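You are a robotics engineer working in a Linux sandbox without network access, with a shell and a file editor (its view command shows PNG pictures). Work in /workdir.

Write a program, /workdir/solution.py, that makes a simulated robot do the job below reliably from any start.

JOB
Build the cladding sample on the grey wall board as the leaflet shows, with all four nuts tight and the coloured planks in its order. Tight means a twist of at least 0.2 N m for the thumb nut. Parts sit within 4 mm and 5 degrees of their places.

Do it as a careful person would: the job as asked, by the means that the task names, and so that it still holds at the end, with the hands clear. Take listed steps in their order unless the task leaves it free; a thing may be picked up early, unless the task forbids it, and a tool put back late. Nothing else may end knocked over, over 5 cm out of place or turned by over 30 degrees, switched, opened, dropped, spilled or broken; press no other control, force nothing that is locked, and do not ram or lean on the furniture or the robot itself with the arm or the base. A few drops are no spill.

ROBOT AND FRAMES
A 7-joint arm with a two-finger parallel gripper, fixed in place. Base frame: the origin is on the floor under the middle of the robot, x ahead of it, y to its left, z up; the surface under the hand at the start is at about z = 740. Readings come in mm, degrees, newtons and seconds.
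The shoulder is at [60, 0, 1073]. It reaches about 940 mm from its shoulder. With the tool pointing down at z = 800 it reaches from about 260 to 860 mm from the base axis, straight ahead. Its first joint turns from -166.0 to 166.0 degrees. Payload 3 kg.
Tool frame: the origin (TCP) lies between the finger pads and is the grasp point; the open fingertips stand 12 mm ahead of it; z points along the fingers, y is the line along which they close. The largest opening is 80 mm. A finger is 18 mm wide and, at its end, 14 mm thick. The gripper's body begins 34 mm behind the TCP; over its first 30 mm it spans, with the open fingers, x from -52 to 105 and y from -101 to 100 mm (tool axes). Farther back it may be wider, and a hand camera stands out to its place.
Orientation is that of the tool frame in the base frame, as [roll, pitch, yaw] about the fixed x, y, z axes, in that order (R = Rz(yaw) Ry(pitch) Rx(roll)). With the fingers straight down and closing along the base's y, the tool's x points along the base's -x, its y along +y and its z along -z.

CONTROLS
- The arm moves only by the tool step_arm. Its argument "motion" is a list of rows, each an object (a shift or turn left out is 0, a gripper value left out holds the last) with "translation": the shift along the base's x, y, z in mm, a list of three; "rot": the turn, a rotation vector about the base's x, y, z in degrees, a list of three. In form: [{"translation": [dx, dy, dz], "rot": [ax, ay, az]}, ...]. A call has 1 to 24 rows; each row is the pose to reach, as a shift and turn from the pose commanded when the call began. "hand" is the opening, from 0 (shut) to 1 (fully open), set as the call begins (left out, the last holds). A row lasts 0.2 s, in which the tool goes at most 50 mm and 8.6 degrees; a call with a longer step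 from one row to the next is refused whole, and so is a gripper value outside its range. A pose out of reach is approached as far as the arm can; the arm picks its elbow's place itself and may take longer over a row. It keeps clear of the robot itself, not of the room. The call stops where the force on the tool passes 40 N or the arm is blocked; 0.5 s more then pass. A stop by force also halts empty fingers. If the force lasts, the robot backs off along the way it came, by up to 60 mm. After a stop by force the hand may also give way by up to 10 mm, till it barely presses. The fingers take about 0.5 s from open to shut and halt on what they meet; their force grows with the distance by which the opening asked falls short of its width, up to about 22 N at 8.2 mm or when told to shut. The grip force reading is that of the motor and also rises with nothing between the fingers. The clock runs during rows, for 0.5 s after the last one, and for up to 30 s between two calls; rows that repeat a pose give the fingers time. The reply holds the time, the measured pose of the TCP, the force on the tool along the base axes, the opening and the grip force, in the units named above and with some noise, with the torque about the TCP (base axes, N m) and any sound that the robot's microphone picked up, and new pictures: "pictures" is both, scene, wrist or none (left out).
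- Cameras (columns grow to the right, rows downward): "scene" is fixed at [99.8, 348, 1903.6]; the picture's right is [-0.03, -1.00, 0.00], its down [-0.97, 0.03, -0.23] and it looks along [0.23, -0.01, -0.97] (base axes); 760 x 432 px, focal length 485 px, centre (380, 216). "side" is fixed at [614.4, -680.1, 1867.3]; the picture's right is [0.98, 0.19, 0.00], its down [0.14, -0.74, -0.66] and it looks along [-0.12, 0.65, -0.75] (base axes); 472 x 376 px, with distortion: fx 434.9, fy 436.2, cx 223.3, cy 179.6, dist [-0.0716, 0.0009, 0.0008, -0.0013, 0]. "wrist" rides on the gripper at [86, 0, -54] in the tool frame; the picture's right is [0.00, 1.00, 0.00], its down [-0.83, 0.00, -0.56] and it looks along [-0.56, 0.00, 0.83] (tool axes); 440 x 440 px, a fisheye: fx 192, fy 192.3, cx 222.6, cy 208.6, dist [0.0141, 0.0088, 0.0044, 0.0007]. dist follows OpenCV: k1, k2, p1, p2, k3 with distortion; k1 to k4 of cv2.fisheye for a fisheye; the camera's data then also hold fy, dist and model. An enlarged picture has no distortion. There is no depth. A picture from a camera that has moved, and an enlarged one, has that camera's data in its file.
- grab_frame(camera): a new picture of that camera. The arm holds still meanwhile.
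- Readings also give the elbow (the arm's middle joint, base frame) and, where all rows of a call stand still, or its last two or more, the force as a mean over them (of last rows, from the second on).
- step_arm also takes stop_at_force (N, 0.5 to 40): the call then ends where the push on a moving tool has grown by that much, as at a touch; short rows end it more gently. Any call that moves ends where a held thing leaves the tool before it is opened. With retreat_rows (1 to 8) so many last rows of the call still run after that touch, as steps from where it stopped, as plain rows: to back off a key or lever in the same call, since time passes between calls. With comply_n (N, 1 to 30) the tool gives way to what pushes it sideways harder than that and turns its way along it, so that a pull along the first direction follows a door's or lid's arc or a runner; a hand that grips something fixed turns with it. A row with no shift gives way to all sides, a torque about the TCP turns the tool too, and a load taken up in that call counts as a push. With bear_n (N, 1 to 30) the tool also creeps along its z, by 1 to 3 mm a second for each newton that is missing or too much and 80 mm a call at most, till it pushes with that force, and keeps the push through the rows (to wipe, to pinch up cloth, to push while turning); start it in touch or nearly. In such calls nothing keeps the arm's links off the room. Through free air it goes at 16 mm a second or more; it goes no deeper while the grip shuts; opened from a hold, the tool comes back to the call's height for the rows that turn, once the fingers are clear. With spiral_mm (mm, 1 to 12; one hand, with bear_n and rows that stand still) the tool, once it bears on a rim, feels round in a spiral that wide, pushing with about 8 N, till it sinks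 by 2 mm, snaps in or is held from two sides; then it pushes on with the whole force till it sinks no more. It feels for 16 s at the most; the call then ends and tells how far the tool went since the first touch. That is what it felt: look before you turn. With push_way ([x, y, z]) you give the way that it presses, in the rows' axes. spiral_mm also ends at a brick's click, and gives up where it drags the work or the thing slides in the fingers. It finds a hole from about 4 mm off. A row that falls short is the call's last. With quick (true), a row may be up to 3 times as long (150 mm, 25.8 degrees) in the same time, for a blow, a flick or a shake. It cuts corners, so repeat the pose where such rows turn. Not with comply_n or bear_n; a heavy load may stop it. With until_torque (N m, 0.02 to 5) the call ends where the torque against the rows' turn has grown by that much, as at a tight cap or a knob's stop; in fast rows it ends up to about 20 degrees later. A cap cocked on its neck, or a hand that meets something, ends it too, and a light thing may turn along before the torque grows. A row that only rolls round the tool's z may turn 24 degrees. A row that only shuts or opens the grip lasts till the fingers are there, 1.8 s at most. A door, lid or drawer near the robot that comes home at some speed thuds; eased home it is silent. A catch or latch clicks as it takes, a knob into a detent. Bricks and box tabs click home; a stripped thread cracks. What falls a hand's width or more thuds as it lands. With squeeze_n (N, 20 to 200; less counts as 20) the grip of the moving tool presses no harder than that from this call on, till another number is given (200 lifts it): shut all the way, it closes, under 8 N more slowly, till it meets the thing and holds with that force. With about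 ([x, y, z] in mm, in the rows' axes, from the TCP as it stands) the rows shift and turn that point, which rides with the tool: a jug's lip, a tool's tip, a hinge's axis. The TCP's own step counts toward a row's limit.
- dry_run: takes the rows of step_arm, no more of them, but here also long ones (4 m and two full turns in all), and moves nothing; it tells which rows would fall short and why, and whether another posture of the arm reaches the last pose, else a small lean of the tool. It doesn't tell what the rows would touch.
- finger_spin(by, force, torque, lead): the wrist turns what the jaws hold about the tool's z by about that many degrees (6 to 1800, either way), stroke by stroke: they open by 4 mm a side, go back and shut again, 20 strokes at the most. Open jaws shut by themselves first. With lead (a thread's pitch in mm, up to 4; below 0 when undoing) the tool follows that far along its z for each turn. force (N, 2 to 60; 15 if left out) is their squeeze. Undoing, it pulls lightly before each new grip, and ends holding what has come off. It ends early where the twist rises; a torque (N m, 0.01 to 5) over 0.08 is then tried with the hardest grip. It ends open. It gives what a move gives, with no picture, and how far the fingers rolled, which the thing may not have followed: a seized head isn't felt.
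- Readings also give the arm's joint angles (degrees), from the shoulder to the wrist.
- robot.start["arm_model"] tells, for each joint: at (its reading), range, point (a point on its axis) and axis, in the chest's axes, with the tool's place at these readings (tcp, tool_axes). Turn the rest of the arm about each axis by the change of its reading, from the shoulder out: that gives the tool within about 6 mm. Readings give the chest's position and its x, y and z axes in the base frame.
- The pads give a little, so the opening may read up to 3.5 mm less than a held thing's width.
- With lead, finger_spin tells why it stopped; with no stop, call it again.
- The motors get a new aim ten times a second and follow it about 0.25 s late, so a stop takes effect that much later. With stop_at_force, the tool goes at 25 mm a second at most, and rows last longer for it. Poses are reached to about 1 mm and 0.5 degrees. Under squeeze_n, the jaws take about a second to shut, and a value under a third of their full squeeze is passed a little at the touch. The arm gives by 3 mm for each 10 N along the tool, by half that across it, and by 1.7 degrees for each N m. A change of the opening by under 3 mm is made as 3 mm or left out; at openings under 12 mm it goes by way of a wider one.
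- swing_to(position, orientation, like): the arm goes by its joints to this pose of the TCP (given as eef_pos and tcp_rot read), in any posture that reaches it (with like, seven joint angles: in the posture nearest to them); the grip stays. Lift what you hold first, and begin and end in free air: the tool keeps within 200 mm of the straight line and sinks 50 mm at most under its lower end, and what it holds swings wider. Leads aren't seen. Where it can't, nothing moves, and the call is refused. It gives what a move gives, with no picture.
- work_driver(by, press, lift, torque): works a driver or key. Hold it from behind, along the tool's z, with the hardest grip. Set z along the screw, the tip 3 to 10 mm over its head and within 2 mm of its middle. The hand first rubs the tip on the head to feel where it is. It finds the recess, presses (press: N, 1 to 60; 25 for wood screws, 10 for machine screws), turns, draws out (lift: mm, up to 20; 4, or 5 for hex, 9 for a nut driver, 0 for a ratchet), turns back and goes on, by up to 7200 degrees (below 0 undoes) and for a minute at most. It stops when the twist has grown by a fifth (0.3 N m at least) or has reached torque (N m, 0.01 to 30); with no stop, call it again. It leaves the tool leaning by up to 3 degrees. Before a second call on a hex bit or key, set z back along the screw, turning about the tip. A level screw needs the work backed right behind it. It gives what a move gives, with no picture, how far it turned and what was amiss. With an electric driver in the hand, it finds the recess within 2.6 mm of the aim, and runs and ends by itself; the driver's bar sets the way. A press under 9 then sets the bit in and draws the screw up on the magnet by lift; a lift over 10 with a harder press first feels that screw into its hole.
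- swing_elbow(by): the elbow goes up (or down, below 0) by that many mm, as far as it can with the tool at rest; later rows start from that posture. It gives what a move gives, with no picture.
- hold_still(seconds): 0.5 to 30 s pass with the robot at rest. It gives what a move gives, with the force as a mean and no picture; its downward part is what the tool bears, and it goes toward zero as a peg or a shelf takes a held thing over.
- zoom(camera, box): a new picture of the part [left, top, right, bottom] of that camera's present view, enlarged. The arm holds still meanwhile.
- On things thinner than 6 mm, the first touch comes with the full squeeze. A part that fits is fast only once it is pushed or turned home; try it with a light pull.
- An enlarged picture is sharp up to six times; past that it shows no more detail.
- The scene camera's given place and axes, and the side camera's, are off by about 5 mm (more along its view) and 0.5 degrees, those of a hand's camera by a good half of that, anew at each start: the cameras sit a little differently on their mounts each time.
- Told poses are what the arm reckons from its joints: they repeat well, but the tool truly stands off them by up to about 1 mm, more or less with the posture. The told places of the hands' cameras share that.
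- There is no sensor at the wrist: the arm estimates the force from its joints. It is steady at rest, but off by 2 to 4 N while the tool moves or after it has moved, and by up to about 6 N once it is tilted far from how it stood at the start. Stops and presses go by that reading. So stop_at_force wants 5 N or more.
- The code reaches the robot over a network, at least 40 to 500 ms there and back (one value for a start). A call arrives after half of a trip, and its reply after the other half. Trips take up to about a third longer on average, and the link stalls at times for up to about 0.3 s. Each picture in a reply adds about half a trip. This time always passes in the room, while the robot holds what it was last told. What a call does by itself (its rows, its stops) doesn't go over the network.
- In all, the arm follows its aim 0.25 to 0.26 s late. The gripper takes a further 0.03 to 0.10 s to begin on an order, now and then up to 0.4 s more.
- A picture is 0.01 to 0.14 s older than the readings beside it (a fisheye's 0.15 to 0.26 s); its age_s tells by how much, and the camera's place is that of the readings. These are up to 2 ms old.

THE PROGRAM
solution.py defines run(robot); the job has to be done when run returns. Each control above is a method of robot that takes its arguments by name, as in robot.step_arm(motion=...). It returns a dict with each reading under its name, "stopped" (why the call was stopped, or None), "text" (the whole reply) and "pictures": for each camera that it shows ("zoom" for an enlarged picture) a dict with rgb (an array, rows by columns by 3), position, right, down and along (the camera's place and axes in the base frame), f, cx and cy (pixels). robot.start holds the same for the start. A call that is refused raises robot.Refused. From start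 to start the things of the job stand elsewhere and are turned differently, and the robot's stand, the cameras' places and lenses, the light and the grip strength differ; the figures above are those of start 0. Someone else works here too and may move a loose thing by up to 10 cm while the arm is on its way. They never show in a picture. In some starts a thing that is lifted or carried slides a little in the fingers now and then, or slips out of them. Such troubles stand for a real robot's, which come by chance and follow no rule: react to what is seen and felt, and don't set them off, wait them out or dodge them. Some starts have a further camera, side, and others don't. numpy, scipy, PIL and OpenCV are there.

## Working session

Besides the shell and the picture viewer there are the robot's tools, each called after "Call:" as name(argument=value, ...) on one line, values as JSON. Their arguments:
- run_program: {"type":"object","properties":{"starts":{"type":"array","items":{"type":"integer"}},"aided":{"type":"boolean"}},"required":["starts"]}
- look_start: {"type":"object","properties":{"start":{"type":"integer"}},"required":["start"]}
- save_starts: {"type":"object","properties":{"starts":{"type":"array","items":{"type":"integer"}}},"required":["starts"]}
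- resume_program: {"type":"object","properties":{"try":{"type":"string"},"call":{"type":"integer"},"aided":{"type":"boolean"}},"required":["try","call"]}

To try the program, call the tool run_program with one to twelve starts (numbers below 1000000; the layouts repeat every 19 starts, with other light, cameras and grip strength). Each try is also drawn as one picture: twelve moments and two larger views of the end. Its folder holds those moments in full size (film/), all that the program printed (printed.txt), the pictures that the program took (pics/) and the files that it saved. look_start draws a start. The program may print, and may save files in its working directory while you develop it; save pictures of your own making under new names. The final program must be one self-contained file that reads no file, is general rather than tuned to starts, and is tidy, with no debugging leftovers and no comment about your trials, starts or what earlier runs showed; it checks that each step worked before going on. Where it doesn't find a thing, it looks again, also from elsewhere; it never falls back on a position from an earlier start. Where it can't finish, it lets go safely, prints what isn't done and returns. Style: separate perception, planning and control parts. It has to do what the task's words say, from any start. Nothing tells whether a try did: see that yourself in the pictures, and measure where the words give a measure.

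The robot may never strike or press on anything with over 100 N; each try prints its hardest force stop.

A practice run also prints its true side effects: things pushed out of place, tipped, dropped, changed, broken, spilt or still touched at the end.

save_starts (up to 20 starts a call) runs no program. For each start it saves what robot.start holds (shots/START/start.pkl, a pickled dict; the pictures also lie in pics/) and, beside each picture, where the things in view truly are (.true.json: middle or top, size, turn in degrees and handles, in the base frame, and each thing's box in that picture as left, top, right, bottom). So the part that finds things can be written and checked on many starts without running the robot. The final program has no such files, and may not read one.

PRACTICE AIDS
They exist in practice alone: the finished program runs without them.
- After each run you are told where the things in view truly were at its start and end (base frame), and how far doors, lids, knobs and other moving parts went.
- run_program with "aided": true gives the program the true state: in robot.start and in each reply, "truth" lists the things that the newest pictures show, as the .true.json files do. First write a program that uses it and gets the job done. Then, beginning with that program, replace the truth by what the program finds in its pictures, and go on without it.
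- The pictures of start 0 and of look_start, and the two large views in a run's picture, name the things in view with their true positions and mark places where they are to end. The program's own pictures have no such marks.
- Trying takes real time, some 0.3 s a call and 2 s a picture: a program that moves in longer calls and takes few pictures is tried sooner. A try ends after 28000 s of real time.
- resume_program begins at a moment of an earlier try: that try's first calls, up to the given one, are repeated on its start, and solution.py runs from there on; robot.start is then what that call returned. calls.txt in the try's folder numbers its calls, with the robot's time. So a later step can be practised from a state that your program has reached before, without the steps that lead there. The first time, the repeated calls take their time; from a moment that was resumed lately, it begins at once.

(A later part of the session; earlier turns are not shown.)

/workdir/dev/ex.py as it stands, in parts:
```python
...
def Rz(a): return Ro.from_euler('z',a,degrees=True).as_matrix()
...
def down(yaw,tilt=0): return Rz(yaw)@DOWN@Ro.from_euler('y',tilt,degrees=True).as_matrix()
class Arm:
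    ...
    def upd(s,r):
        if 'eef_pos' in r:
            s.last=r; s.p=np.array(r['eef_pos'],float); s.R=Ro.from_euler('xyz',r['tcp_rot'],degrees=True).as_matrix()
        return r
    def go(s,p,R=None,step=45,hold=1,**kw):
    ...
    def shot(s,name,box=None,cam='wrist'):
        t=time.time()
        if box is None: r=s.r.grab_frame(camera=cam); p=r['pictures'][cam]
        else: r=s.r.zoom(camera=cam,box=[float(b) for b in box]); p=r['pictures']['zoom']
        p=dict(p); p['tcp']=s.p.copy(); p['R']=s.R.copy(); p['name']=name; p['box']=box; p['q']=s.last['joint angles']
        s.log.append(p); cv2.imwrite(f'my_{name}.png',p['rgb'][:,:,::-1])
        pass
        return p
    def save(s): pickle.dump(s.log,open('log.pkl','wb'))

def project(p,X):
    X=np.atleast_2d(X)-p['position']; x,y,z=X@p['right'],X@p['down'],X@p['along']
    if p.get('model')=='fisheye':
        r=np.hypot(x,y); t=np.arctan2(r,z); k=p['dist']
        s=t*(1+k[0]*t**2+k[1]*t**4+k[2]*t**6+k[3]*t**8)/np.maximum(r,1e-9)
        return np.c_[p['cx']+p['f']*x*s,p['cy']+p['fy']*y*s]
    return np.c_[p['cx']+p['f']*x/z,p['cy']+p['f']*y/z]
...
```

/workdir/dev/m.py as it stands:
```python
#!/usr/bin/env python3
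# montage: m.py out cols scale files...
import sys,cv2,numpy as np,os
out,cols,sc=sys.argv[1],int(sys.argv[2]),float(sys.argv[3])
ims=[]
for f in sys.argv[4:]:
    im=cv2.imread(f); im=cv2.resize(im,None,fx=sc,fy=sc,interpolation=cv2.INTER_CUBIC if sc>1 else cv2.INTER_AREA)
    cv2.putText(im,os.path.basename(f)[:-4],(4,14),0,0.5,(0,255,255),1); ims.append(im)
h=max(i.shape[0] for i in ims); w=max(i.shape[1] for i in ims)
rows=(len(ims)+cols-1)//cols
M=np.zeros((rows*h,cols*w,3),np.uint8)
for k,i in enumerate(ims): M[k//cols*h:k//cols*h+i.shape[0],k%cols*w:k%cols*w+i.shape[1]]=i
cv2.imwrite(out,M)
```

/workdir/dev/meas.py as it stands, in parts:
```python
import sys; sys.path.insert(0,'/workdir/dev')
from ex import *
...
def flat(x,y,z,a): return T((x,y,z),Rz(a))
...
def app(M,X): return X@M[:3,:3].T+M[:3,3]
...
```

```bash
cd /workdir; R=runs/008_start16; cut -c1-250 $R/printed.txt | head -50; dev/m.py pics/a.png 3 1.3 $R/my_f*.png; dev/m.py pics/b.png 2 1.2 $R/my_h*.png
```

```text
79.9 0.1
40.0 0.1
24.1 0.1
0.0 18.7
[-0.86272992 -0.49809735 -0.08715574]
time: 17.9
eef_pos: [608.9, 323.3, 1050.2]
tcp_rot: [178.1, 78.2, -152.3]
contact_force: [-0.1, 3.0, -1.6]
torque: [0.03, -0.23, -0.53]
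gripper_width: 79.9
gripper_force: 0.0
joint angles: [-64.1, -80.5, 90.7, 131.0, 163.3, 43.9, -87.1]
elbow: [-1.8, 317.0, 1124.1]
out of reach, approached as far as the arm can: row 11 (row 11: joint 5 at its end (1 is at the shoulder); short by 13.0 mm and 7.0 degrees)
joints allow a turn about the tool's z of: [210.0, -130.0]
chest position: [0.0, -0.1, 1073.0]
chest axes: [[1.0, 0.0, 0.0001], [0.0, 1.0, 0.0001], [-0.0001, -0.0001, 1.0]]
time: 18.9
eef_pos: [609.0, 325.4, 1050.5]
tcp_rot: [145.9, 76.1, 175.2]
contact_force: [-2.0, 2.8, -1.8]
torque: [-0.04, -0.32, -0.72]
gripper_width: 79.9
gripper_force: 0.0
joint angles: [-64.2, -77.0, 91.1, 130.7, 163.9, 43.3, -83.5]
elbow: [0.1, 313.0, 1142.0]
out of reach, approached as far as the arm can: row 2 (row 2: joint 5 at its end (1 is at the shoulder); short by 2.0 mm and 8.0 degrees)
joints allow a turn about the tool's z of: [210.0, -140.0]
chest position: [0.0, 0.0, 1073.0]
chest axes: [[1.0, 0.0, 0.0], [0.0, 1.0, 0.0], [0.0, 0.0, 1.0]]
0 0 {'stopped': None, 'text': 'would fall short: row 5, 6, 7, 8, 9, 10, 11, 12, 13, 14 (row 5: joint 1 at its end (1 is at the shoulder); short by 4.0 mm and 0.0 degrees; no clear posture reaches the last pose from here)', 'would fall short': 'row 5,
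0 180 {'stopped': None, 'text': 'would fall short: row 5, 6, 7, 8, 9, 10, 11, 12, 13, 14 (row 5: joint 1 at its end (1 is at the shoulder); short by 4.0 mm and 0.0 degrees; no clear posture reaches the last pose from here)', 'would fall short': 'row 
15 0 {'stopped': None, 'text': 'would fall short: row 10, 11, 12, 13, 14 (row 10: joint 1, 2 at its end (1 is at the shoulder); short by 8.0 mm and 0.0 degrees; no clear posture reaches the last pose from here)', 'would fall short': 'row 10, 11, 12, 
15 180 {'stopped': None, 'text': 'would fall short: row 10, 11, 12, 13, 14 (row 10: joint 1 at its end (1 is at the shoulder); short by 9.0 mm and 0.0 degrees; no clear posture reaches the last pose from here)', 'would fall short': 'row 10, 11, 12, 1
30 0 {'stopped': None, 'text': 'would fall short: row 13, 14 (row 13: joint 1, 2 at its end (1 is at the shoulder); short by 7.0 mm and 0.0 degrees; no clear posture reaches the last pose from here)', 'would fall short': 'row 13, 14 (row 13: joint 1,
30 180 {'stopped': None, 'text': 'would fall short: row 2, 3, 4, 13, 14 (row 2: joint 3, 7 at its end (1 is at the shoulder); short by 34.0 mm and 4.0 degrees; no clear posture reaches the last pose from here)', 'would fall short': 'row 2, 3, 4, 13, 
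45 0 {'stopped': None, 'text': 'would fall short: row 14 (row 14: joint 1, 2 at its end (1 is at the shoulder); short by 6.0 mm and 0.0 degrees; another posture of the arm reaches the last pose)', 'would fall short': 'row 14 (row 14: joint 1, 2 at it
45 180 {'stopped': None, 'text': 'would fall short: row 2, 3, 4, 5, 6, 7, 8, 9, 10, 11, 12, 14 (row 2: joint 3, 7 at its end (1 is at the shoulder); short by 164.0 mm and 28.0 degrees; another posture of the arm reaches the last pose)', 'would fall s
STOP stopped in row 15: the force on the tool changed by as much as was asked; the commanded pose now lies on the row's line, as far along as the tool got
time: 30.1
eef_pos: [450.3, 100.7, 752.4]
tcp_rot: [179.8, -0.1, -169.8]
contact_force: [-1.6, 0.5, 0.5]
torque: [-0.16, -0.22, 0.13]
gripper_width: 0.0
gripper_force: 19.3
joint angles: [-82.3, -64.6, 113.8, 144.0, 93.0, 56.1, -52.0]
elbow: [95.0, 306.9, 1178.9]
joints allow a turn about the tool's z of: [170.0, -150.0]
```

View /workdir/pics/a.png

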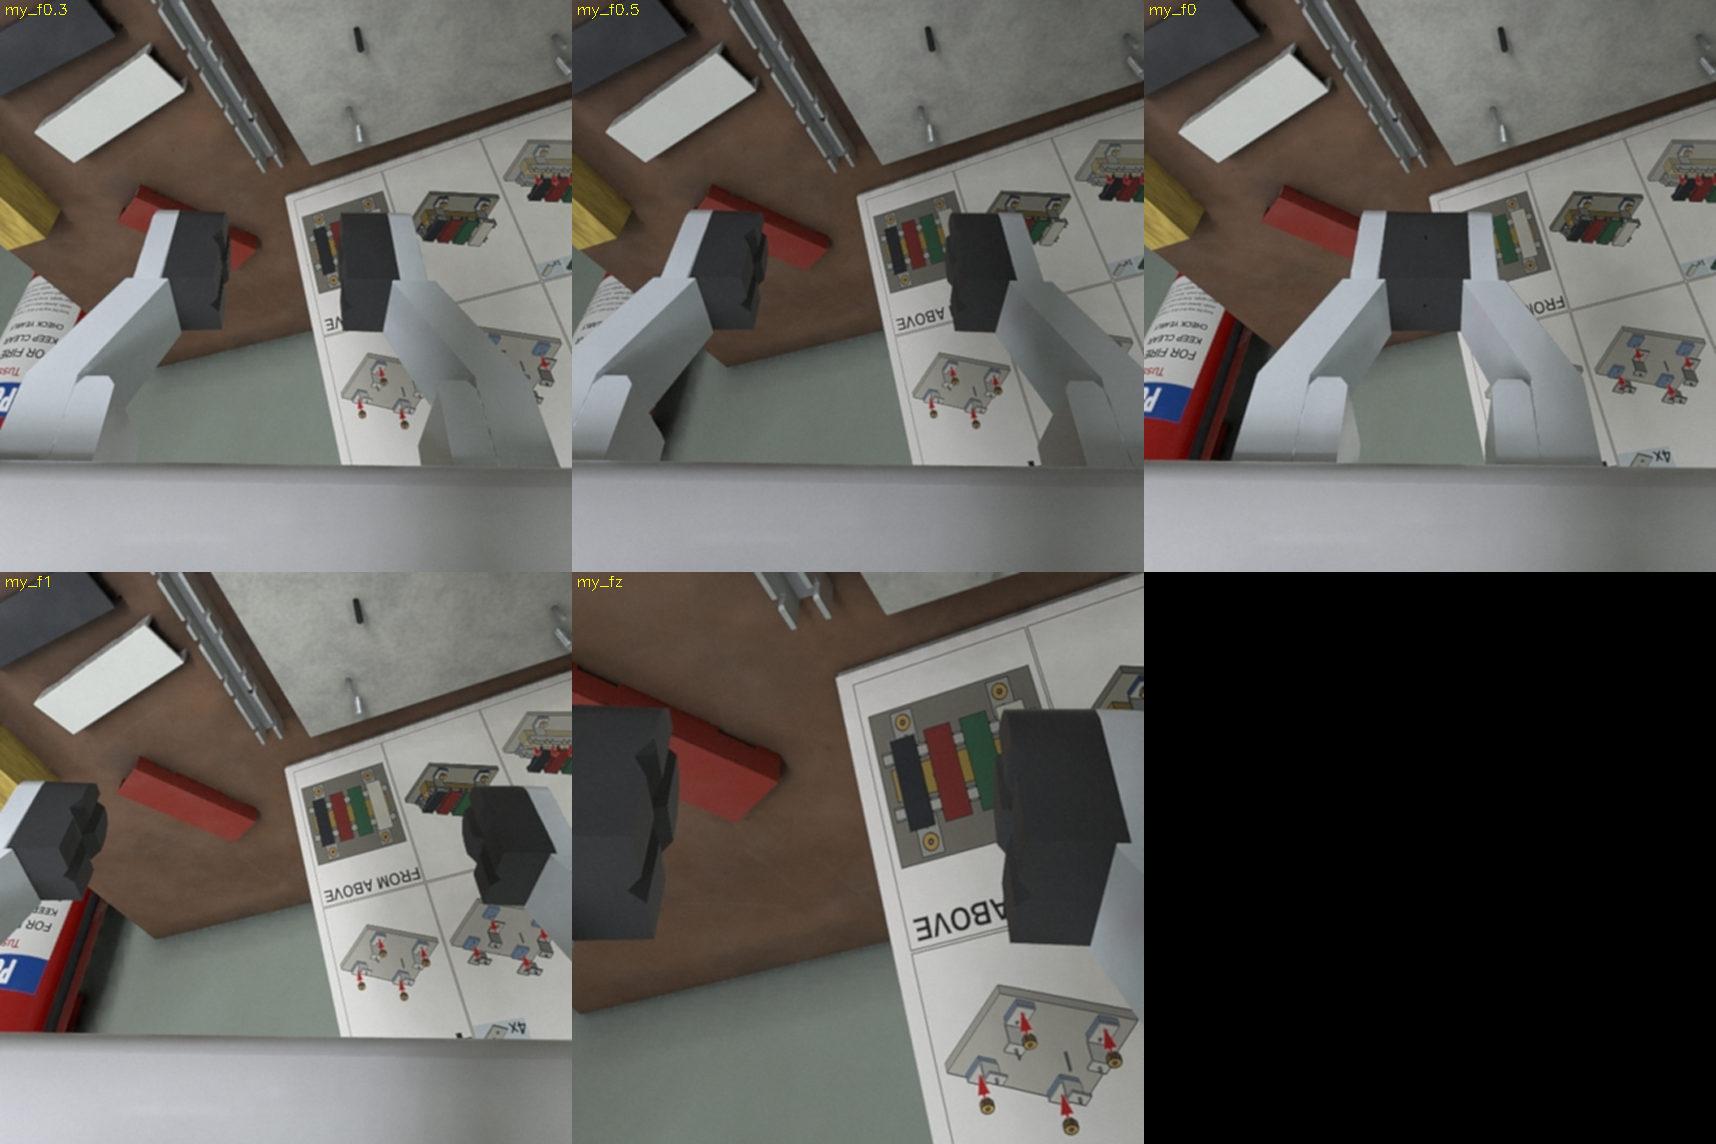

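View /workdir/pics/b.png

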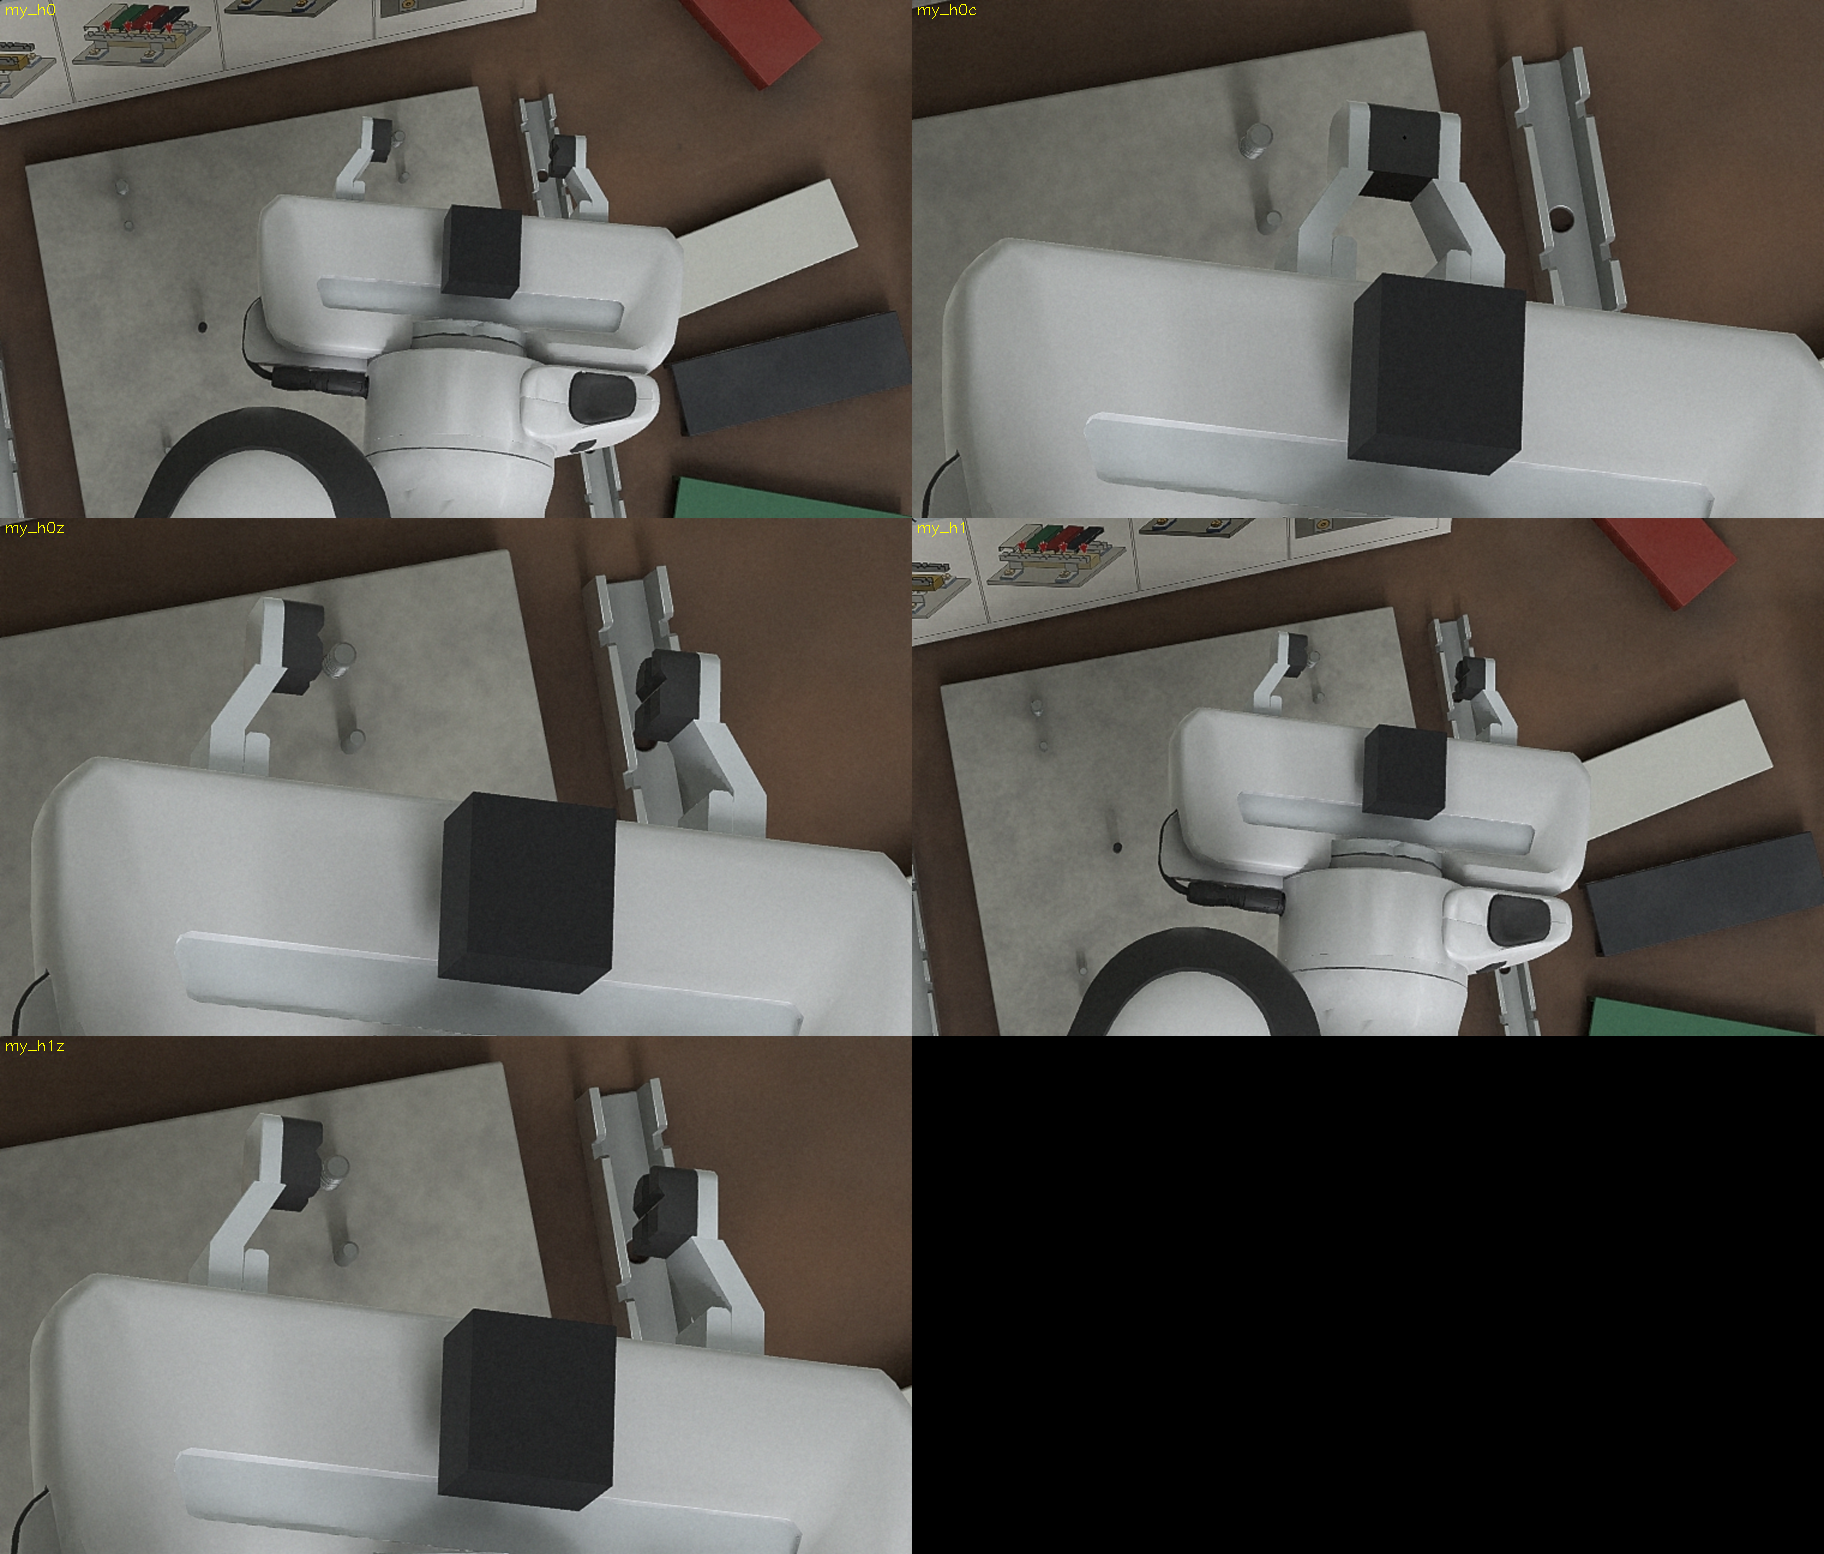

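```bash
cd /workdir; cat > dev/m5.py <<'EOF'
from meas import *
import json
j=json.load(open('/workdir/runs/003_start16/pics/001_zoom.json')); p={k:np.array(v) for k,v in j.items()}
obs=np.array([(84,144),(666,24),(641,312),(180,409)])
def corners(x):
    M=flat(x[0],x[1],740+x[6],x[2]); a=np.radians(x[3]); up=np.array([0,np.cos(a),np.sin(a)])
    return app(M,np.array([[-x[4]/2,0,0]+up*x[5],[x[4]/2,0,0]+up*x[5],[x[4]/2,0,0],[-x[4]/2,0,0]]))
r=least_squares(lambda x:np.r_[(project(p,corners(x))-.5-obs).ravel(),x[6]],[650,480,-45,55,420,300,0]); print(r.x,r.fun); print(corners(r.x))
s=pickle.load(open('/workdir/shots/5/start.pkl','rb')); p=s['pictures']['scene']
for uv in ((157,54),(190,300),(608,220)):
    d=p['right']*(uv[0]-380)/p['f']+p['down']*(uv[1]-216)/p['f']+p['along']; X=p['position']+d*(740-p['position'][2])/d[2]; print(X,(X-[60,0,0])@Rz(-45))
EOF
cd dev; python3 m5.py; cd ..; cat > solution.py <<'EOF'
import sys; sys.path.insert(0,'/workdir/dev')
from ex import *
def run(robot):
    a=Arm(robot); Rb=Rz(-45); O=np.array([60,0,0.])
    def W(u,v,z): return O+Rb@[u,v,z]
    def rep(n):
        print(n,((a.p-O)@Rb).round(1),a.last['joint angles'],a.last['contact_force'],a.last['stopped'])
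    def up():
        a.upd(robot.swing_elbow(by=200)); print('elbow',a.last['joint angles'],a.last['text'][-150:])
    a.go(W(-150,560,900),down(45)); up()
    a.go(W(-230,560,900)); a.go(W(-400,560,900),step=10,stop_at_force=6); rep('wall y-side')
    a.go(W(-200,560,900)); a.go(W(-200,560,900),down(135)); up(); a.go(W(-290,560,900));  a.go(W(-420,560,900),step=10,stop_at_force=6); rep('wall -x side')
    a.go(W(-200,560,900)); a.go(W(-100,560,950)); a.go(W(-100,560,950),down(225)); up()
    # support function of the hand, on the bare table at the front
    for tilt in (0,30,45,55,62):
        R=Ro.from_rotvec(Rb@[tilt,0,0],degrees=True).as_matrix()@down(225)
        a.go(W(186,670,900),down(225)); a.go(W(186,670,900),R,hand=0); up(); a.go(W(186,670,820)); a.go(W(186,670,750),step=4,stop_at_force=5); rep(f'tilt {tilt}'); print(a.last['tcp_rot'])
        a.shot(f't{tilt}',cam='side')
        a.go(W(186,670,900))
EOF
```

```text
[630.4  465.44 -42.86  59.49 418.41 299.17   0.  ] [ 0.88  0.18  0.28 -0.42 -0.46 -0.01 -0.99  0.32  0.  ]
[[580.39 719.09 997.73]
 [887.08 434.47 997.73]
 [783.74 323.13 740.  ]
 [477.06 607.75 740.  ]]
[ 497.93 1010.25  740.  ] [-404.7  1024.02  740.  ]
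[  8.47 488.8  740.  ] [-382.07  309.19  740.  ]
[ 793.62 -283.66  740.  ] [719.32 318.17 740.  ]
```

Call:
run_program(starts=[5])

```text
start 5: the program ran to its end; ended at 84 s after 48 calls; force stops 1, the hardest at 40 N; side effects: none; picture: runs/009_start5/film.png
truly, at the start (base frame, mm): wall board middle [573.0, 264.0, 767.0], turned -44.0 degrees; thermal pad middle [220.0, 565.0, 745.0], turned -5.0 degrees; wall bracket middle [264.0, 372.0, 764.0], turned -84.0 degrees; thermal pad middle [318.0, 480.0, 745.0], turned 86.0 degrees; wall bracket middle [100.0, 476.0, 764.0], turned -57.0 degrees; thermal pad middle [377.0, 430.0, 745.0], turned -47.0 degrees; wall bracket middle [522.0, 596.0, 764.0], turned 135.0 degrees; thermal pad middle [420.0, 726.0, 745.0], turned 34.0 degrees; wall bracket middle [392.0, 571.0, 764.0], turned 94.0 degrees; insulation slab middle [914.0, -33.0, 760.0], turned 37.0 degrees; carrier rail middle [442.0, 426.0, 752.0], turned 45.0 degrees; carrier rail middle [692.0, 117.0, 752.0], turned 46.0 degrees; white plank middle [789.0, 60.0, 750.0], turned -40.0 degrees; green plank middle [677.0, -92.0, 750.0], turned -81.0 degrees; red plank middle [913.0, 161.0, 750.0], turned -128.0 degrees; black plank middle [747.0, -2.0, 750.0], turned -47.0 degrees
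truly, at the end (base frame, mm): wall board middle [573.0, 264.0, 767.0], turned -44.0 degrees; thermal pad middle [220.0, 565.0, 745.0], turned -5.0 degrees; wall bracket middle [264.0, 372.0, 764.0], turned -84.0 degrees; thermal pad middle [318.0, 480.0, 745.0], turned 86.0 degrees; wall bracket middle [100.0, 476.0, 764.0], turned -57.0 degrees; thermal pad middle [377.0, 430.0, 745.0], turned -47.0 degrees; wall bracket middle [522.0, 596.0, 764.0], turned 135.0 degrees; thermal pad middle [420.0, 726.0, 745.0], turned 34.0 degrees; wall bracket middle [392.0, 571.0, 764.0], turned 94.0 degrees; insulation slab middle [914.0, -33.0, 760.0], turned 37.0 degrees; carrier rail middle [442.0, 426.0, 752.0], turned 45.0 degrees; carrier rail middle [692.0, 117.0, 752.0], turned 46.0 degrees; white plank middle [789.0, 60.0, 750.0], turned -40.0 degrees; green plank middle [677.0, -92.0, 750.0], turned -81.0 degrees; red plank middle [913.0, 161.0, 750.0], turned -128.0 degrees; black plank middle [747.0, -2.0, 750.0], turned -47.0 degrees
ce on the tool changed by as much as was asked; the commanded pose now lies on the row's line, as far along as the tool got
tilt 0 [186.2 670.5 772.3] [32.4, 49.6, -3.4, 89.4, 3.9, 41.2, -197.9] [-1.1, -0.8, 1.0] stopped in row 15: the force on the tool changed by as much as was asked; the commanded pose now lies on the row's line, as far along as the tool got
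[180.0, 0.1, 45.1]
elbow [14.6, 31.0, 15.9, 114.6, 8.8, 6.9, -207.2] t of reach, approached as far as the arm can: row 1
chest position: [0.0, 0.0, 1073.0]
chest axes: [[1.0, 0.0, 0.0], [0.0, 1.0, 0.0], [0.0, 0.0, 1.0]]
STOP stopped in row 14: the force on the tool changed by as much as was asked; the commanded pose now lies on the row's line, as far along as the tool got
tilt 30 [185.7 670.1 775.1] [11.5, 48.6, 15.3, 108.4, -19.1, -3.4, -186.6] [-1.3, -0.2, -2.1] stopped in row 14: the force on the tool changed by as much as was asked; the commanded pose now lies on the row's line, as far along as the tool got
[179.9, -29.8, 45.0]
elbow [1.6, 36.9, 24.7, 118.8, -19.9, -14.7, -187.3] t of reach, approached as far as the arm can: row 1
chest position: [0.0, 0.0, 1073.0]
chest axes: [[1.0, 0.0, 0.0], [0.0, 1.0, 0.0], [0.0, 0.0, 1.0]]
STOP stopped in row 14: the force on the tool passed its limit at 40 N (the readings are from after the stop); the commanded pose is now the measured one
tilt 45 [186.7 669.3 774.9] [10.0, 53.6, 15.2, 110.6, -20.7, -24.7, -188.1] [-1.7, 1.3, 0.0] stopped in row 14: the force on the tool passed its limit at 40 N (the readings are from after the stop); the commanded pose is now the measured one
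[179.8, -44.8, 44.9]
elbow [3.0, 41.0, 21.3, 118.8, -25.6, -29.3, -183.5] arm can: row 1
chest position: [0.0, 0.0, 1073.0]
chest axes: [[1.0, 0.0, 0.0], [0.0, 1.0, 0.0], [0.0, 0.0, 1.0]]
stops so far: 1, the hardest at 40 N
tilt 55 [187.5 670.9 797.3] [-3.6, 59.2, 31.5, 112.8, -13.6, -32.7, -208.2] [-2.7, 2.1, -2.2] None
[-179.2, -54.6, 44.9]
elbow [-32.5, 64.8, 63.2, 102.8, -162.2, 12.2, -79.3] arm can: row 1
chest position: [0.0, 0.0, 1073.0]
chest axes: [[1.0, 0.0, 0.0], [0.0, 1.0, 0.0], [0.0, 0.0, 1.0]]
stops so far: 1, the hardest at 40 N
STOP stopped in row 3: the arm was blocked (forearm on something outside); the commanded pose is now the measured one
tilt 62 [187.  669.1 833.2] [-37.4, 85.0, 67.1, 101.9, -162.7, 17.8, -99.1] [-2.3, 1.4, -1.4] stopped in row 3: the arm was blocked (forearm on something outside); the commanded pose is now the measured one
[179.1, -62.6, 45.2]
```

```bash
cd /workdir; R=runs/009_start5; cut -c1-220 $R/printed.txt | head -24; dev/m.py pics/a.png 3 1.3 $R/my_t*.png
```

```text
elbow [39.1, 20.2, 21.3, 120.6, -11.0, 41.2, 22.6] t of reach, approached as far as the arm can: row 1
chest position: [0.0, 0.0, 1073.0]
chest axes: [[1.0, 0.0, 0.0], [0.0, 1.0, 0.0], [0.0, 0.0, 1.0]]
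STOP stopped in row 7: the force on the tool changed by as much as was asked; the commanded pose now lies on the row's line, as far along as the tool got
wall y-side [-288.4  560.2  900. ] [51.0, 28.1, 22.8, 108.7, -14.5, 46.0, 36.6] [0.4, -0.6, -1.8] stopped in row 7: the force on the tool changed by as much as was asked; the commanded pose now lies on the row's line, as
elbow [37.4, 23.6, 28.2, 117.0, -16.1, 43.1, -59.5] t of reach, approached as far as the arm can: row 1
chest position: [0.0, 0.0, 1073.0]
chest axes: [[1.0, 0.0, 0.0], [0.0, 1.0, 0.0], [0.0, 0.0, 1.0]]
STOP stopped in row 6: the force on the tool changed by as much as was asked; the commanded pose now lies on the row's line, as far along as the tool got
wall -x side [-340.6  559.8  900.4] [50.8, 33.3, 28.6, 102.2, -20.1, 49.4, -46.3] [0.6, -1.4, -0.8] stopped in row 6: the force on the tool changed by as much as was asked; the commanded pose now lies on the row's line, 
elbow [51.8, 12.3, 3.4, 121.7, -0.8, 46.1, -169.4]  of reach, approached as far as the arm can: row 1
chest position: [-0.1, 0.0, 1073.0]
chest axes: [[1.0, 0.0, 0.0], [0.0, 1.0, 0.0], [0.0, 0.0, 1.0]]
elbow [33.3, 36.6, -4.6, 91.4, 3.5, 52.2, -197.7] t of reach, approached as far as the arm can: row 1
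chest position: [0.0, 0.0, 1073.0]
chest axes: [[1.0, 0.0, 0.0], [0.0, 1.0, 0.0], [0.0, 0.0, 1.0]]
STOP stopped in row 15: the force on the tool changed by as much as was asked; the commanded pose now lies on the row's line, as far along as the tool got
tilt 0 [186.2 670.5 772.3] [32.4, 49.6, -3.4, 89.4, 3.9, 41.2, -197.9] [-1.1, -0.8, 1.0] stopped in row 15: the force on the tool changed by as much as was asked; the commanded pose now lies on the row's line, as far alo
[180.0, 0.1, 45.1]
elbow [14.6, 31.0, 15.9, 114.6, 8.8, 6.9, -207.2] t of reach, approached as far as the arm can: row 1
chest position: [0.0, 0.0, 1073.0]
chest axes: [[1.0, 0.0, 0.0], [0.0, 1.0, 0.0], [0.0, 0.0, 1.0]]
STOP stopped in row 14: the force on the tool changed by as much as was asked; the commanded pose now lies on the row's line, as far along as the tool got
tilt 30 [185.7 670.1 775.1] [11.5, 48.6, 15.3, 108.4, -19.1, -3.4, -186.6] [-1.3, -0.2, -2.1] stopped in row 14: the force on the tool changed by as much as was asked; the commanded pose now lies on the row's line, as fa
```

View /workdir/pics/a.png

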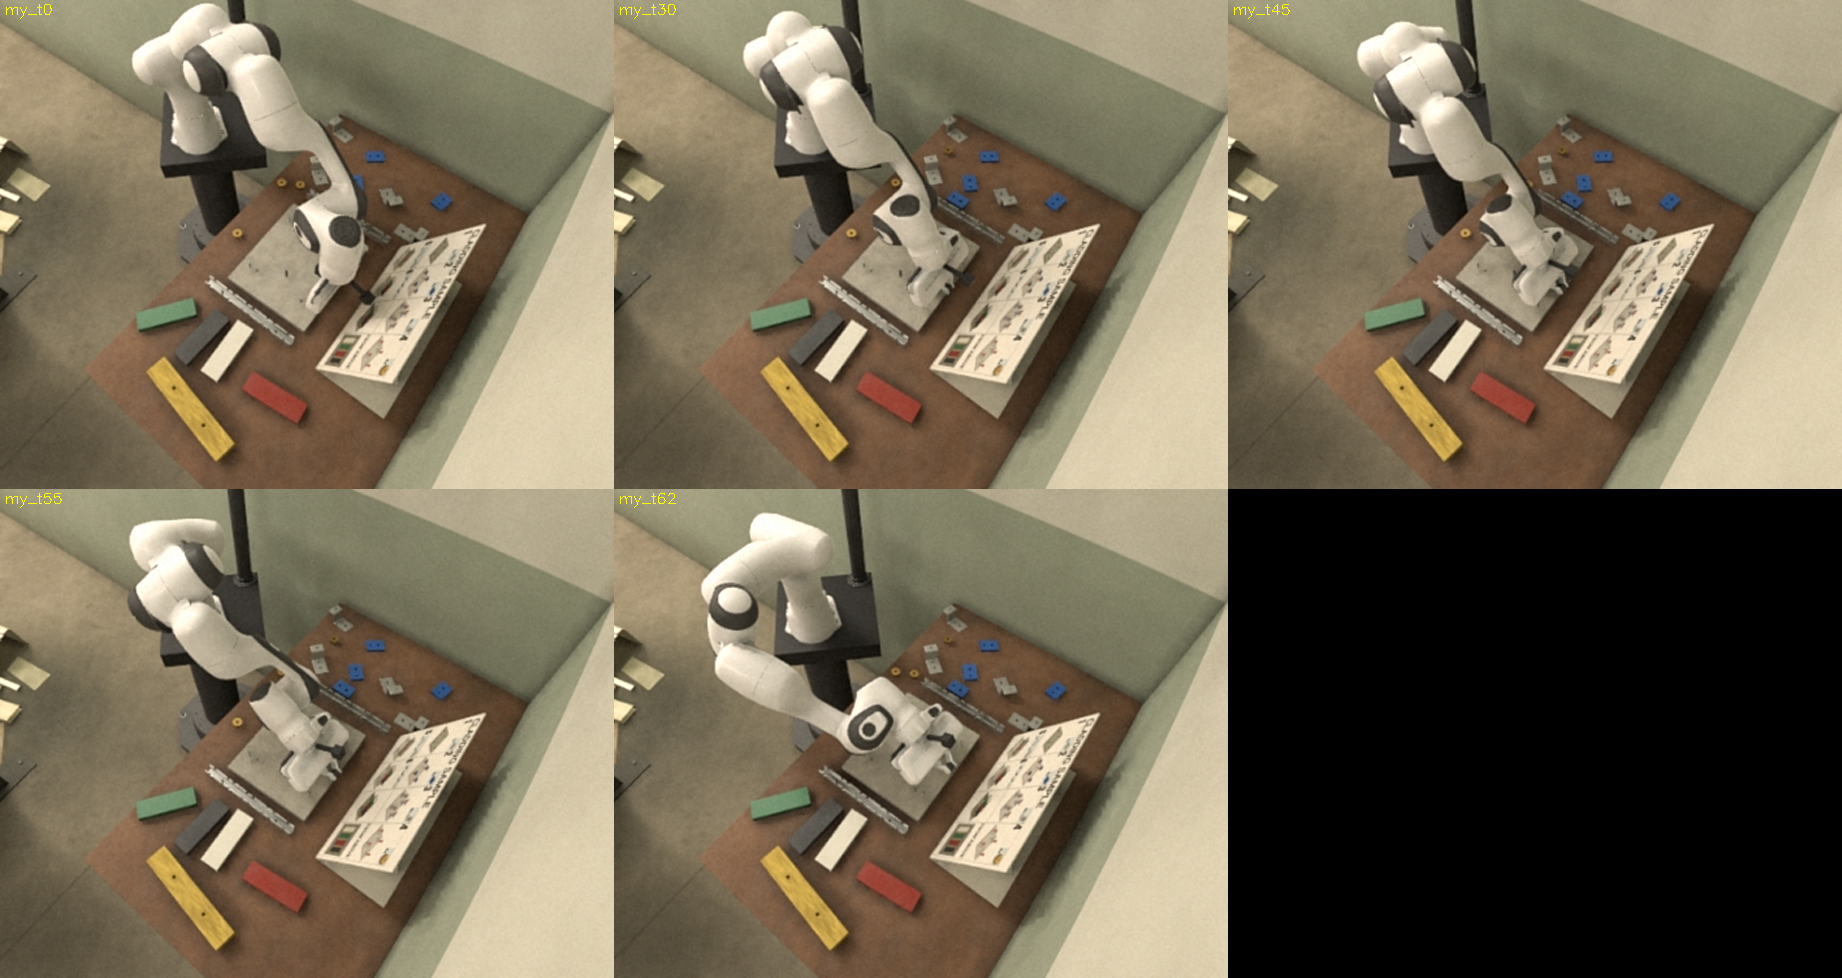

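```bash
cd /workdir; python3 -c "
import pickle
for p in pickle.load(open('runs/007_start16/log.pkl','rb'))[::3]: print(p['name'],p['tcp'],p['q'])
"; cat > solution.py <<'EOF'
import sys; sys.path.insert(0,'/workdir/dev')
from ex import *
def run(robot):
    a=Arm(robot); O=np.array([60,0,0.])
    def rep(n): print(n,a.p,a.last['tcp_rot'],a.last['joint angles'],a.last['contact_force'],a.last['stopped'])
    def drag(c,top,near,tilt,dist):
        c=np.array([*c,0.])-O; r=np.linalg.norm(c); e=c/r; az=np.degrees(np.arctan2(e[1],e[0]))
        R=Ro.from_rotvec(np.cross(e,[0,0,1])*tilt,degrees=True).as_matrix()@down(az+180)
        t=np.radians(tilt); h=12*np.cos(t)+9*np.sin(t); f=12*np.sin(t)-9*np.cos(t)
        P=lambda rr,z: O+e*rr+[0,0,z]
        a.go(P(600,900),down(az+90)); a.go(P(700,900),down(az+180),hand=0); rep('hub')
        a.go(P(r-near-f-20,850),R); a.go(P(r-near-f,top+h+10),hold=3); rep('over'); a.shot(f'd{top}a')
        a.go(P(r-near-f,top+h-6),step=2,stop_at_force=5); rep('touch')
        a.go(a.p-[0,0,1.5],hold=3); rep('press')
        r=a.go(a.p-e*dist,step=8,hold=1); rep('dragged'); a.shot(f'd{top}b')
        a.go(a.p+[0,0,100]); a.go(P(700,900),down(az+180)); a.go(P(600,900),down(az+90))
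    a.go([600,0,1000],down(0))
    P=np.array([715,2])+Rz(-88)[:2,:2]@[-328,164]
    drag(P,750,8,30,100)
    a.go([650,0,950],down(45))
    P=np.array([715,2])+Rz(-88)[:2,:2]@[350,99]
    drag(P,760,5,20,25)
EOF
```

```text
cal0 [502.5 334.9 940. ] [20.6, 11.6, 16.7, 125.1, -4.8, 43.9, -4.5]
calz1 [460.6 363.  940. ] [14.7, 10.1, 27.7, 128.2, -7.2, 42.9, -87.8]
cal3 [459.8 362.4 940.1] [14.6, 10.1, 27.8, 128.0, -6.8, 43.5, -88.2]
calz4 [516.8 264.5 940. ] [14.2, 7.4, 16.0, 130.8, -3.4, 42.1, -12.2]
stud_45_20 [440.  398.9 824.9] [27.7, 25.4, 17.7, 126.5, -15.3, 30.0, 12.3]
stud_135_130 [424.6 321.3 825. ] [4.5, 20.7, 33.5, 138.8, -26.8, 26.1, -74.3]
stud2_-45_20 [567.3 178.9 824.9] [22.5, 22.7, -2.9, 129.5, 2.9, 28.0, 62.3]
bpin_45_130 [446.6 357.1 825. ] [23.9, 22.4, 17.5, 131.5, -14.3, 27.9, 8.0]
pad_55_20 [317.4 551.1 825.5] [44.9, 33.0, 20.1, 113.8, -18.1, 36.0, 21.9]
pad_145_130 [315.9 471.3 824.7] [22.3, 28.7, 36.9, 128.2, -32.6, 32.5, -60.8]
brk_132_20 [250.2 662.6 825.2] [47.2, 48.3, 31.9, 92.0, -31.2, 48.7, -40.4]
brk_222_130 [327.5 641.3 825.1] [31.5, 55.6, 45.3, 88.9, -45.3, 55.2, -130.5]
railm_134_20 [291.7 498.4 825.1] [28.6, 29.6, 34.8, 125.6, -30.9, 33.3, -47.5]
railm_44_130 [305.7 420.6 824.6] [38.8, 18.1, 18.9, 139.3, -13.8, 24.1, 25.6]
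raile_44_20 [306.3 420.6 825.1] [37.8, 18.2, 19.9, 139.2, -14.9, 24.5, 26.1]
raile2_-47_130 [513.2 156.3 824.7] [22.6, 16.1, -3.2, 141.1, 2.1, 22.8, 64.8]
plank_56_20 [750.4 184.4 824.4] [4.5, 47.7, 12.9, 85.5, -12.5, 47.9, -34.4]
plank_-34_130 [677.7 154.9 824.8] [18.0, 35.0, -4.1, 107.4, 4.0, 37.6, 45.5]
planke_-34_20 [718.9 127.  825.1] [14.7, 39.9, -4.2, 98.3, 4.0, 42.1, 42.2]
slab_-47_130 [784.1  21.4 825. ] [7.6, 48.9, -7.5, 82.2, 7.5, 49.4, 44.9]
slabe_43_20 [803.9 -20.4 824.9] [-7.7, 52.9, 8.5, 74.8, -8.5, 52.9, -40.5]
```

Call:
run_program(starts=[18])

```text
start 18: the program ran to its end; ended at 49 s after 26 calls; force stops 0; side effects: none; picture: runs/010_start18/film.png
truly, at the start (base frame, mm): wall board middle [715.0, 2.0, 767.0], turned -88.0 degrees; thermal pad middle [614.0, 346.0, 745.0], turned 87.0 degrees; wall bracket middle [516.0, 297.0, 764.0], turned 138.0 degrees; thermal pad middle [622.0, 269.0, 745.0], turned -87.0 degrees; wall bracket middle [538.0, 443.0, 764.0], turned 33.0 degrees; thermal pad middle [771.0, 251.0, 745.0], turned -95.0 degrees; wall bracket middle [742.0, 442.0, 764.0], turned 62.0 degrees; thermal pad middle [867.0, 336.0, 745.0], turned 123.0 degrees; wall bracket middle [768.0, 334.0, 764.0], turned 90.0 degrees; insulation slab middle [581.0, -494.0, 760.0], turned 159.0 degrees; carrier rail middle [678.0, 183.0, 752.0], turned 0.0 degrees; carrier rail middle [671.0, -203.0, 752.0], turned -8.0 degrees; white plank middle [720.0, -324.0, 750.0], turned -91.0 degrees; green plank middle [523.0, -327.0, 750.0], turned -81.0 degrees; red plank middle [826.0, -344.0, 750.0], turned -88.0 degrees; black plank middle [625.0, -329.0, 750.0], turned -84.0 degrees
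truly, at the end (base frame, mm): wall board middle [715.0, 2.0, 767.0], turned -88.0 degrees; thermal pad middle [614.0, 346.0, 745.0], turned 87.0 degrees; wall bracket middle [516.0, 297.0, 764.0], turned 138.0 degrees; thermal pad middle [622.0, 269.0, 745.0], turned -87.0 degrees; wall bracket middle [538.0, 443.0, 764.0], turned 33.0 degrees; thermal pad middle [771.0, 251.0, 745.0], turned -95.0 degrees; wall bracket middle [742.0, 442.0, 764.0], turned 62.0 degrees; thermal pad middle [866.0, 336.0, 745.0], turned 124.0 degrees; wall bracket middle [681.0, 310.0, 768.0], turned 84.0 degrees; insulation slab middle [581.0, -494.0, 760.0], turned 159.0 degrees; carrier rail middle [678.0, 183.0, 752.0], turned 0.0 degrees; carrier rail middle [671.0, -203.0, 752.0], turned -8.0 degrees; white plank middle [720.0, -324.0, 750.0], turned -91.0 degrees; green plank middle [523.0, -327.0, 750.0], turned -81.0 degrees; red plank middle [806.0, -335.0, 750.0], turned -89.0 degrees; black plank middle [625.0, -329.0, 750.0], turned -84.0 degrees
hub [706.6 269.  899.7] [179.9, 0.2, 22.6] [-2.5, 42.1, 31.3, 89.0, -24.9, 56.2, -166.2] [1.9, 0.3, 0.1] None
over [862.2 333.8 774.3] [-179.9, -30.3, 22.4] [11.2, 80.3, 22.9, 45.5, -35.1, 28.1, -165.9] [0.0, -2.2, -1.1] None
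STOP stopped in row 8: the force on the tool changed by as much as was asked; the commanded pose now lies on the row's line, as far along as the tool got
touch [863.  333.4 767.6] [-179.8, -30.2, 22.3] [11.6, 82.1, 23.1, 43.1, -34.7, 28.7, -166.8] [1.2, -0.9, -0.7] stopped in row 8: the force on the tool changed by as much as was asked; the commanded pose now lies on the row's line, as far along as the tool got
press [862.5 333.8 767.5] [-179.8, -30.1, 22.4] [11.6, 82.0, 23.1, 43.2, -34.6, 28.8, -166.8] [0.9, -1.3, 1.2] None
dragged [770.4 295.3 765.4] [-179.9, -30.3, 22.3] [8.8, 58.8, 12.1, 86.3, -44.5, 7.3, -147.1] [1.3, -1.4, -2.7] None
hub [ 698.3 -287.1  900.1] [179.8, 0.2, -24.5] [-37.0, 38.4, 15.6, 89.8, -12.3, 53.6, -172.7] [0.4, -0.3, -1.5] None
over [ 825.7 -343.5  783.9] [-179.9, -20.0, -24.1] [-31.4, 70.8, 12.4, 55.1, -17.1, 35.4, -173.0] [0.3, 0.5, 0.0] None
STOP stopped in row 8: the force on the tool changed by as much as was asked; the commanded pose now lies on the row's line, as far along as the tool got
touch [ 825.7 -344.1  775.4] [-179.9, -20.0, -24.1] [-31.3, 72.2, 12.4, 53.8, -17.1, 35.3, -173.1] [1.7, 1.4, 1.0] stopped in row 8: the force on the tool changed by as much as was asked; the commanded pose now lies on the row's line, as far along as the tool got
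press [ 825.8 -344.2  775.3] [-179.9, -20.1, -24.1] [-31.3, 72.3, 12.4, 53.7, -17.1, 35.3, -173.1] [0.8, 1.7, 3.8] None
dragged [ 803.4 -334.1  775. ] [-179.9, -20.2, -24.1] [-32.6, 65.3, 11.8, 67.1, -18.4, 28.9, -170.9] [1.3, -0.2, 4.1] None
```

```bash
cd /workdir; cat > solution.py <<'EOF'
import sys; sys.path.insert(0,'/workdir/dev')
from ex import *
def fixed(a,name,cam,X,rad):
    p=a.r.start['pictures'][cam]; p=dict(p); p.pop('model',None); c=project(p,X)[0]; h=p['f']*rad/np.linalg.norm(X-p['position']); H,W=p['rgb'].shape[:2]
    a.shot(name,[c[0]-h*W/H,c[1]-h,c[0]+h*W/H,c[1]+h],cam)
def run(robot):
    a=Arm(robot); S=robot.start['pictures']['side']; print(S['position'],S['along'])
    P=np.array([480,-50,1300.])
    for yaw in (0,90,180):
        a.go(P,down(yaw)); fixed(a,f'v{yaw}','side',a.p-a.R[:,2]*70,130)
    d=S['position']-P; d/=np.linalg.norm(d); z=np.array([0,0,-1.]); z-=d*(z@d); z/=np.linalg.norm(z)
    a.go(P,down(0))
    for k,s in enumerate((1,-1)):
        y=d*s; R=np.c_[np.cross(y,z),y,z]
        a.go(P,R); fixed(a,f'w{k}','side',a.p-a.R[:,2]*70,130); print(a.last['text'])
    a.save()
EOF
```

```text
(no output)
```

Call:
run_program(starts=[18])

```text
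start 18: the program crashed; ended at 2 s after 2 calls; force stops 0; side effects: none; picture: runs/011_start18/film.png
truly, at the start (base frame, mm): wall board middle [715.0, 2.0, 767.0], turned -88.0 degrees; thermal pad middle [614.0, 346.0, 745.0], turned 87.0 degrees; wall bracket middle [516.0, 297.0, 764.0], turned 138.0 degrees; thermal pad middle [622.0, 269.0, 745.0], turned -87.0 degrees; wall bracket middle [538.0, 443.0, 764.0], turned 33.0 degrees; thermal pad middle [771.0, 251.0, 745.0], turned -95.0 degrees; wall bracket middle [742.0, 442.0, 764.0], turned 62.0 degrees; thermal pad middle [867.0, 336.0, 745.0], turned 123.0 degrees; wall bracket middle [768.0, 334.0, 764.0], turned 90.0 degrees; insulation slab middle [581.0, -494.0, 760.0], turned 159.0 degrees; carrier rail middle [678.0, 183.0, 752.0], turned 0.0 degrees; carrier rail middle [671.0, -203.0, 752.0], turned -8.0 degrees; white plank middle [720.0, -324.0, 750.0], turned -91.0 degrees; green plank middle [523.0, -327.0, 750.0], turned -81.0 degrees; red plank middle [826.0, -344.0, 750.0], turned -88.0 degrees; black plank middle [625.0, -329.0, 750.0], turned -84.0 degrees
truly, at the end (base frame, mm): wall board middle [715.0, 2.0, 767.0], turned -88.0 degrees; thermal pad middle [614.0, 346.0, 745.0], turned 87.0 degrees; wall bracket middle [516.0, 297.0, 764.0], turned 138.0 degrees; thermal pad middle [622.0, 269.0, 745.0], turned -87.0 degrees; wall bracket middle [538.0, 443.0, 764.0], turned 33.0 degrees; thermal pad middle [771.0, 251.0, 745.0], turned -95.0 degrees; wall bracket middle [742.0, 442.0, 764.0], turned 62.0 degrees; thermal pad middle [867.0, 336.0, 745.0], turned 123.0 degrees; wall bracket middle [768.0, 334.0, 764.0], turned 90.0 degrees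; insulation slab middle [581.0, -494.0, 760.0], turned 159.0 degrees; carrier rail middle [678.0, 183.0, 752.0], turned 0.0 degrees; carrier rail middle [671.0, -203.0, 752.0], turned -8.0 degrees; white plank middle [720.0, -324.0, 750.0], turned -91.0 degrees; green plank middle [523.0, -327.0, 750.0], turned -81.0 degrees; red plank middle [826.0, -344.0, 750.0], turned -88.0 degrees; black plank middle [625.0, -329.0, 750.0], turned -84.0 degrees
[ 884.5 -735.1 1621. ] [-0.2909  0.61   -0.7371]
Traceback (most recent call last):
  File "solution.py", line 10, in run
    a.go(P,down(yaw)); fixed(a,f'v{yaw}','side',a.p-a.R[:,2]*70,130)
                       ~~~~~^^^^^^^^^^^^^^^^^^^^^^^^^^^^^^^^^^^^^^^^
  File "solution.py", line 5, in fixed
    a.shot(name,[c[0]-h*W/H,c[1]-h,c[0]+h*W/H,c[1]+h],cam)
    ~~~~~~^^^^^^^^^^^^^^^^^^^^^^^^^^^^^^^^^^^^^^^^^^^^^^^^
  File "/workdir/dev/ex.py", line 27, in shot
    else: r=s.r.zoom(camera=cam,box=[float(b) for b in box]); p=r['pictures']['zoom']
            ~~~~~~~~^^^^^^^^^^^^^^^^^^^^^^^^^^^^^^^^^^^^^^^^
Refused: -87.74657135423035 is not a number from 0 to 376
```

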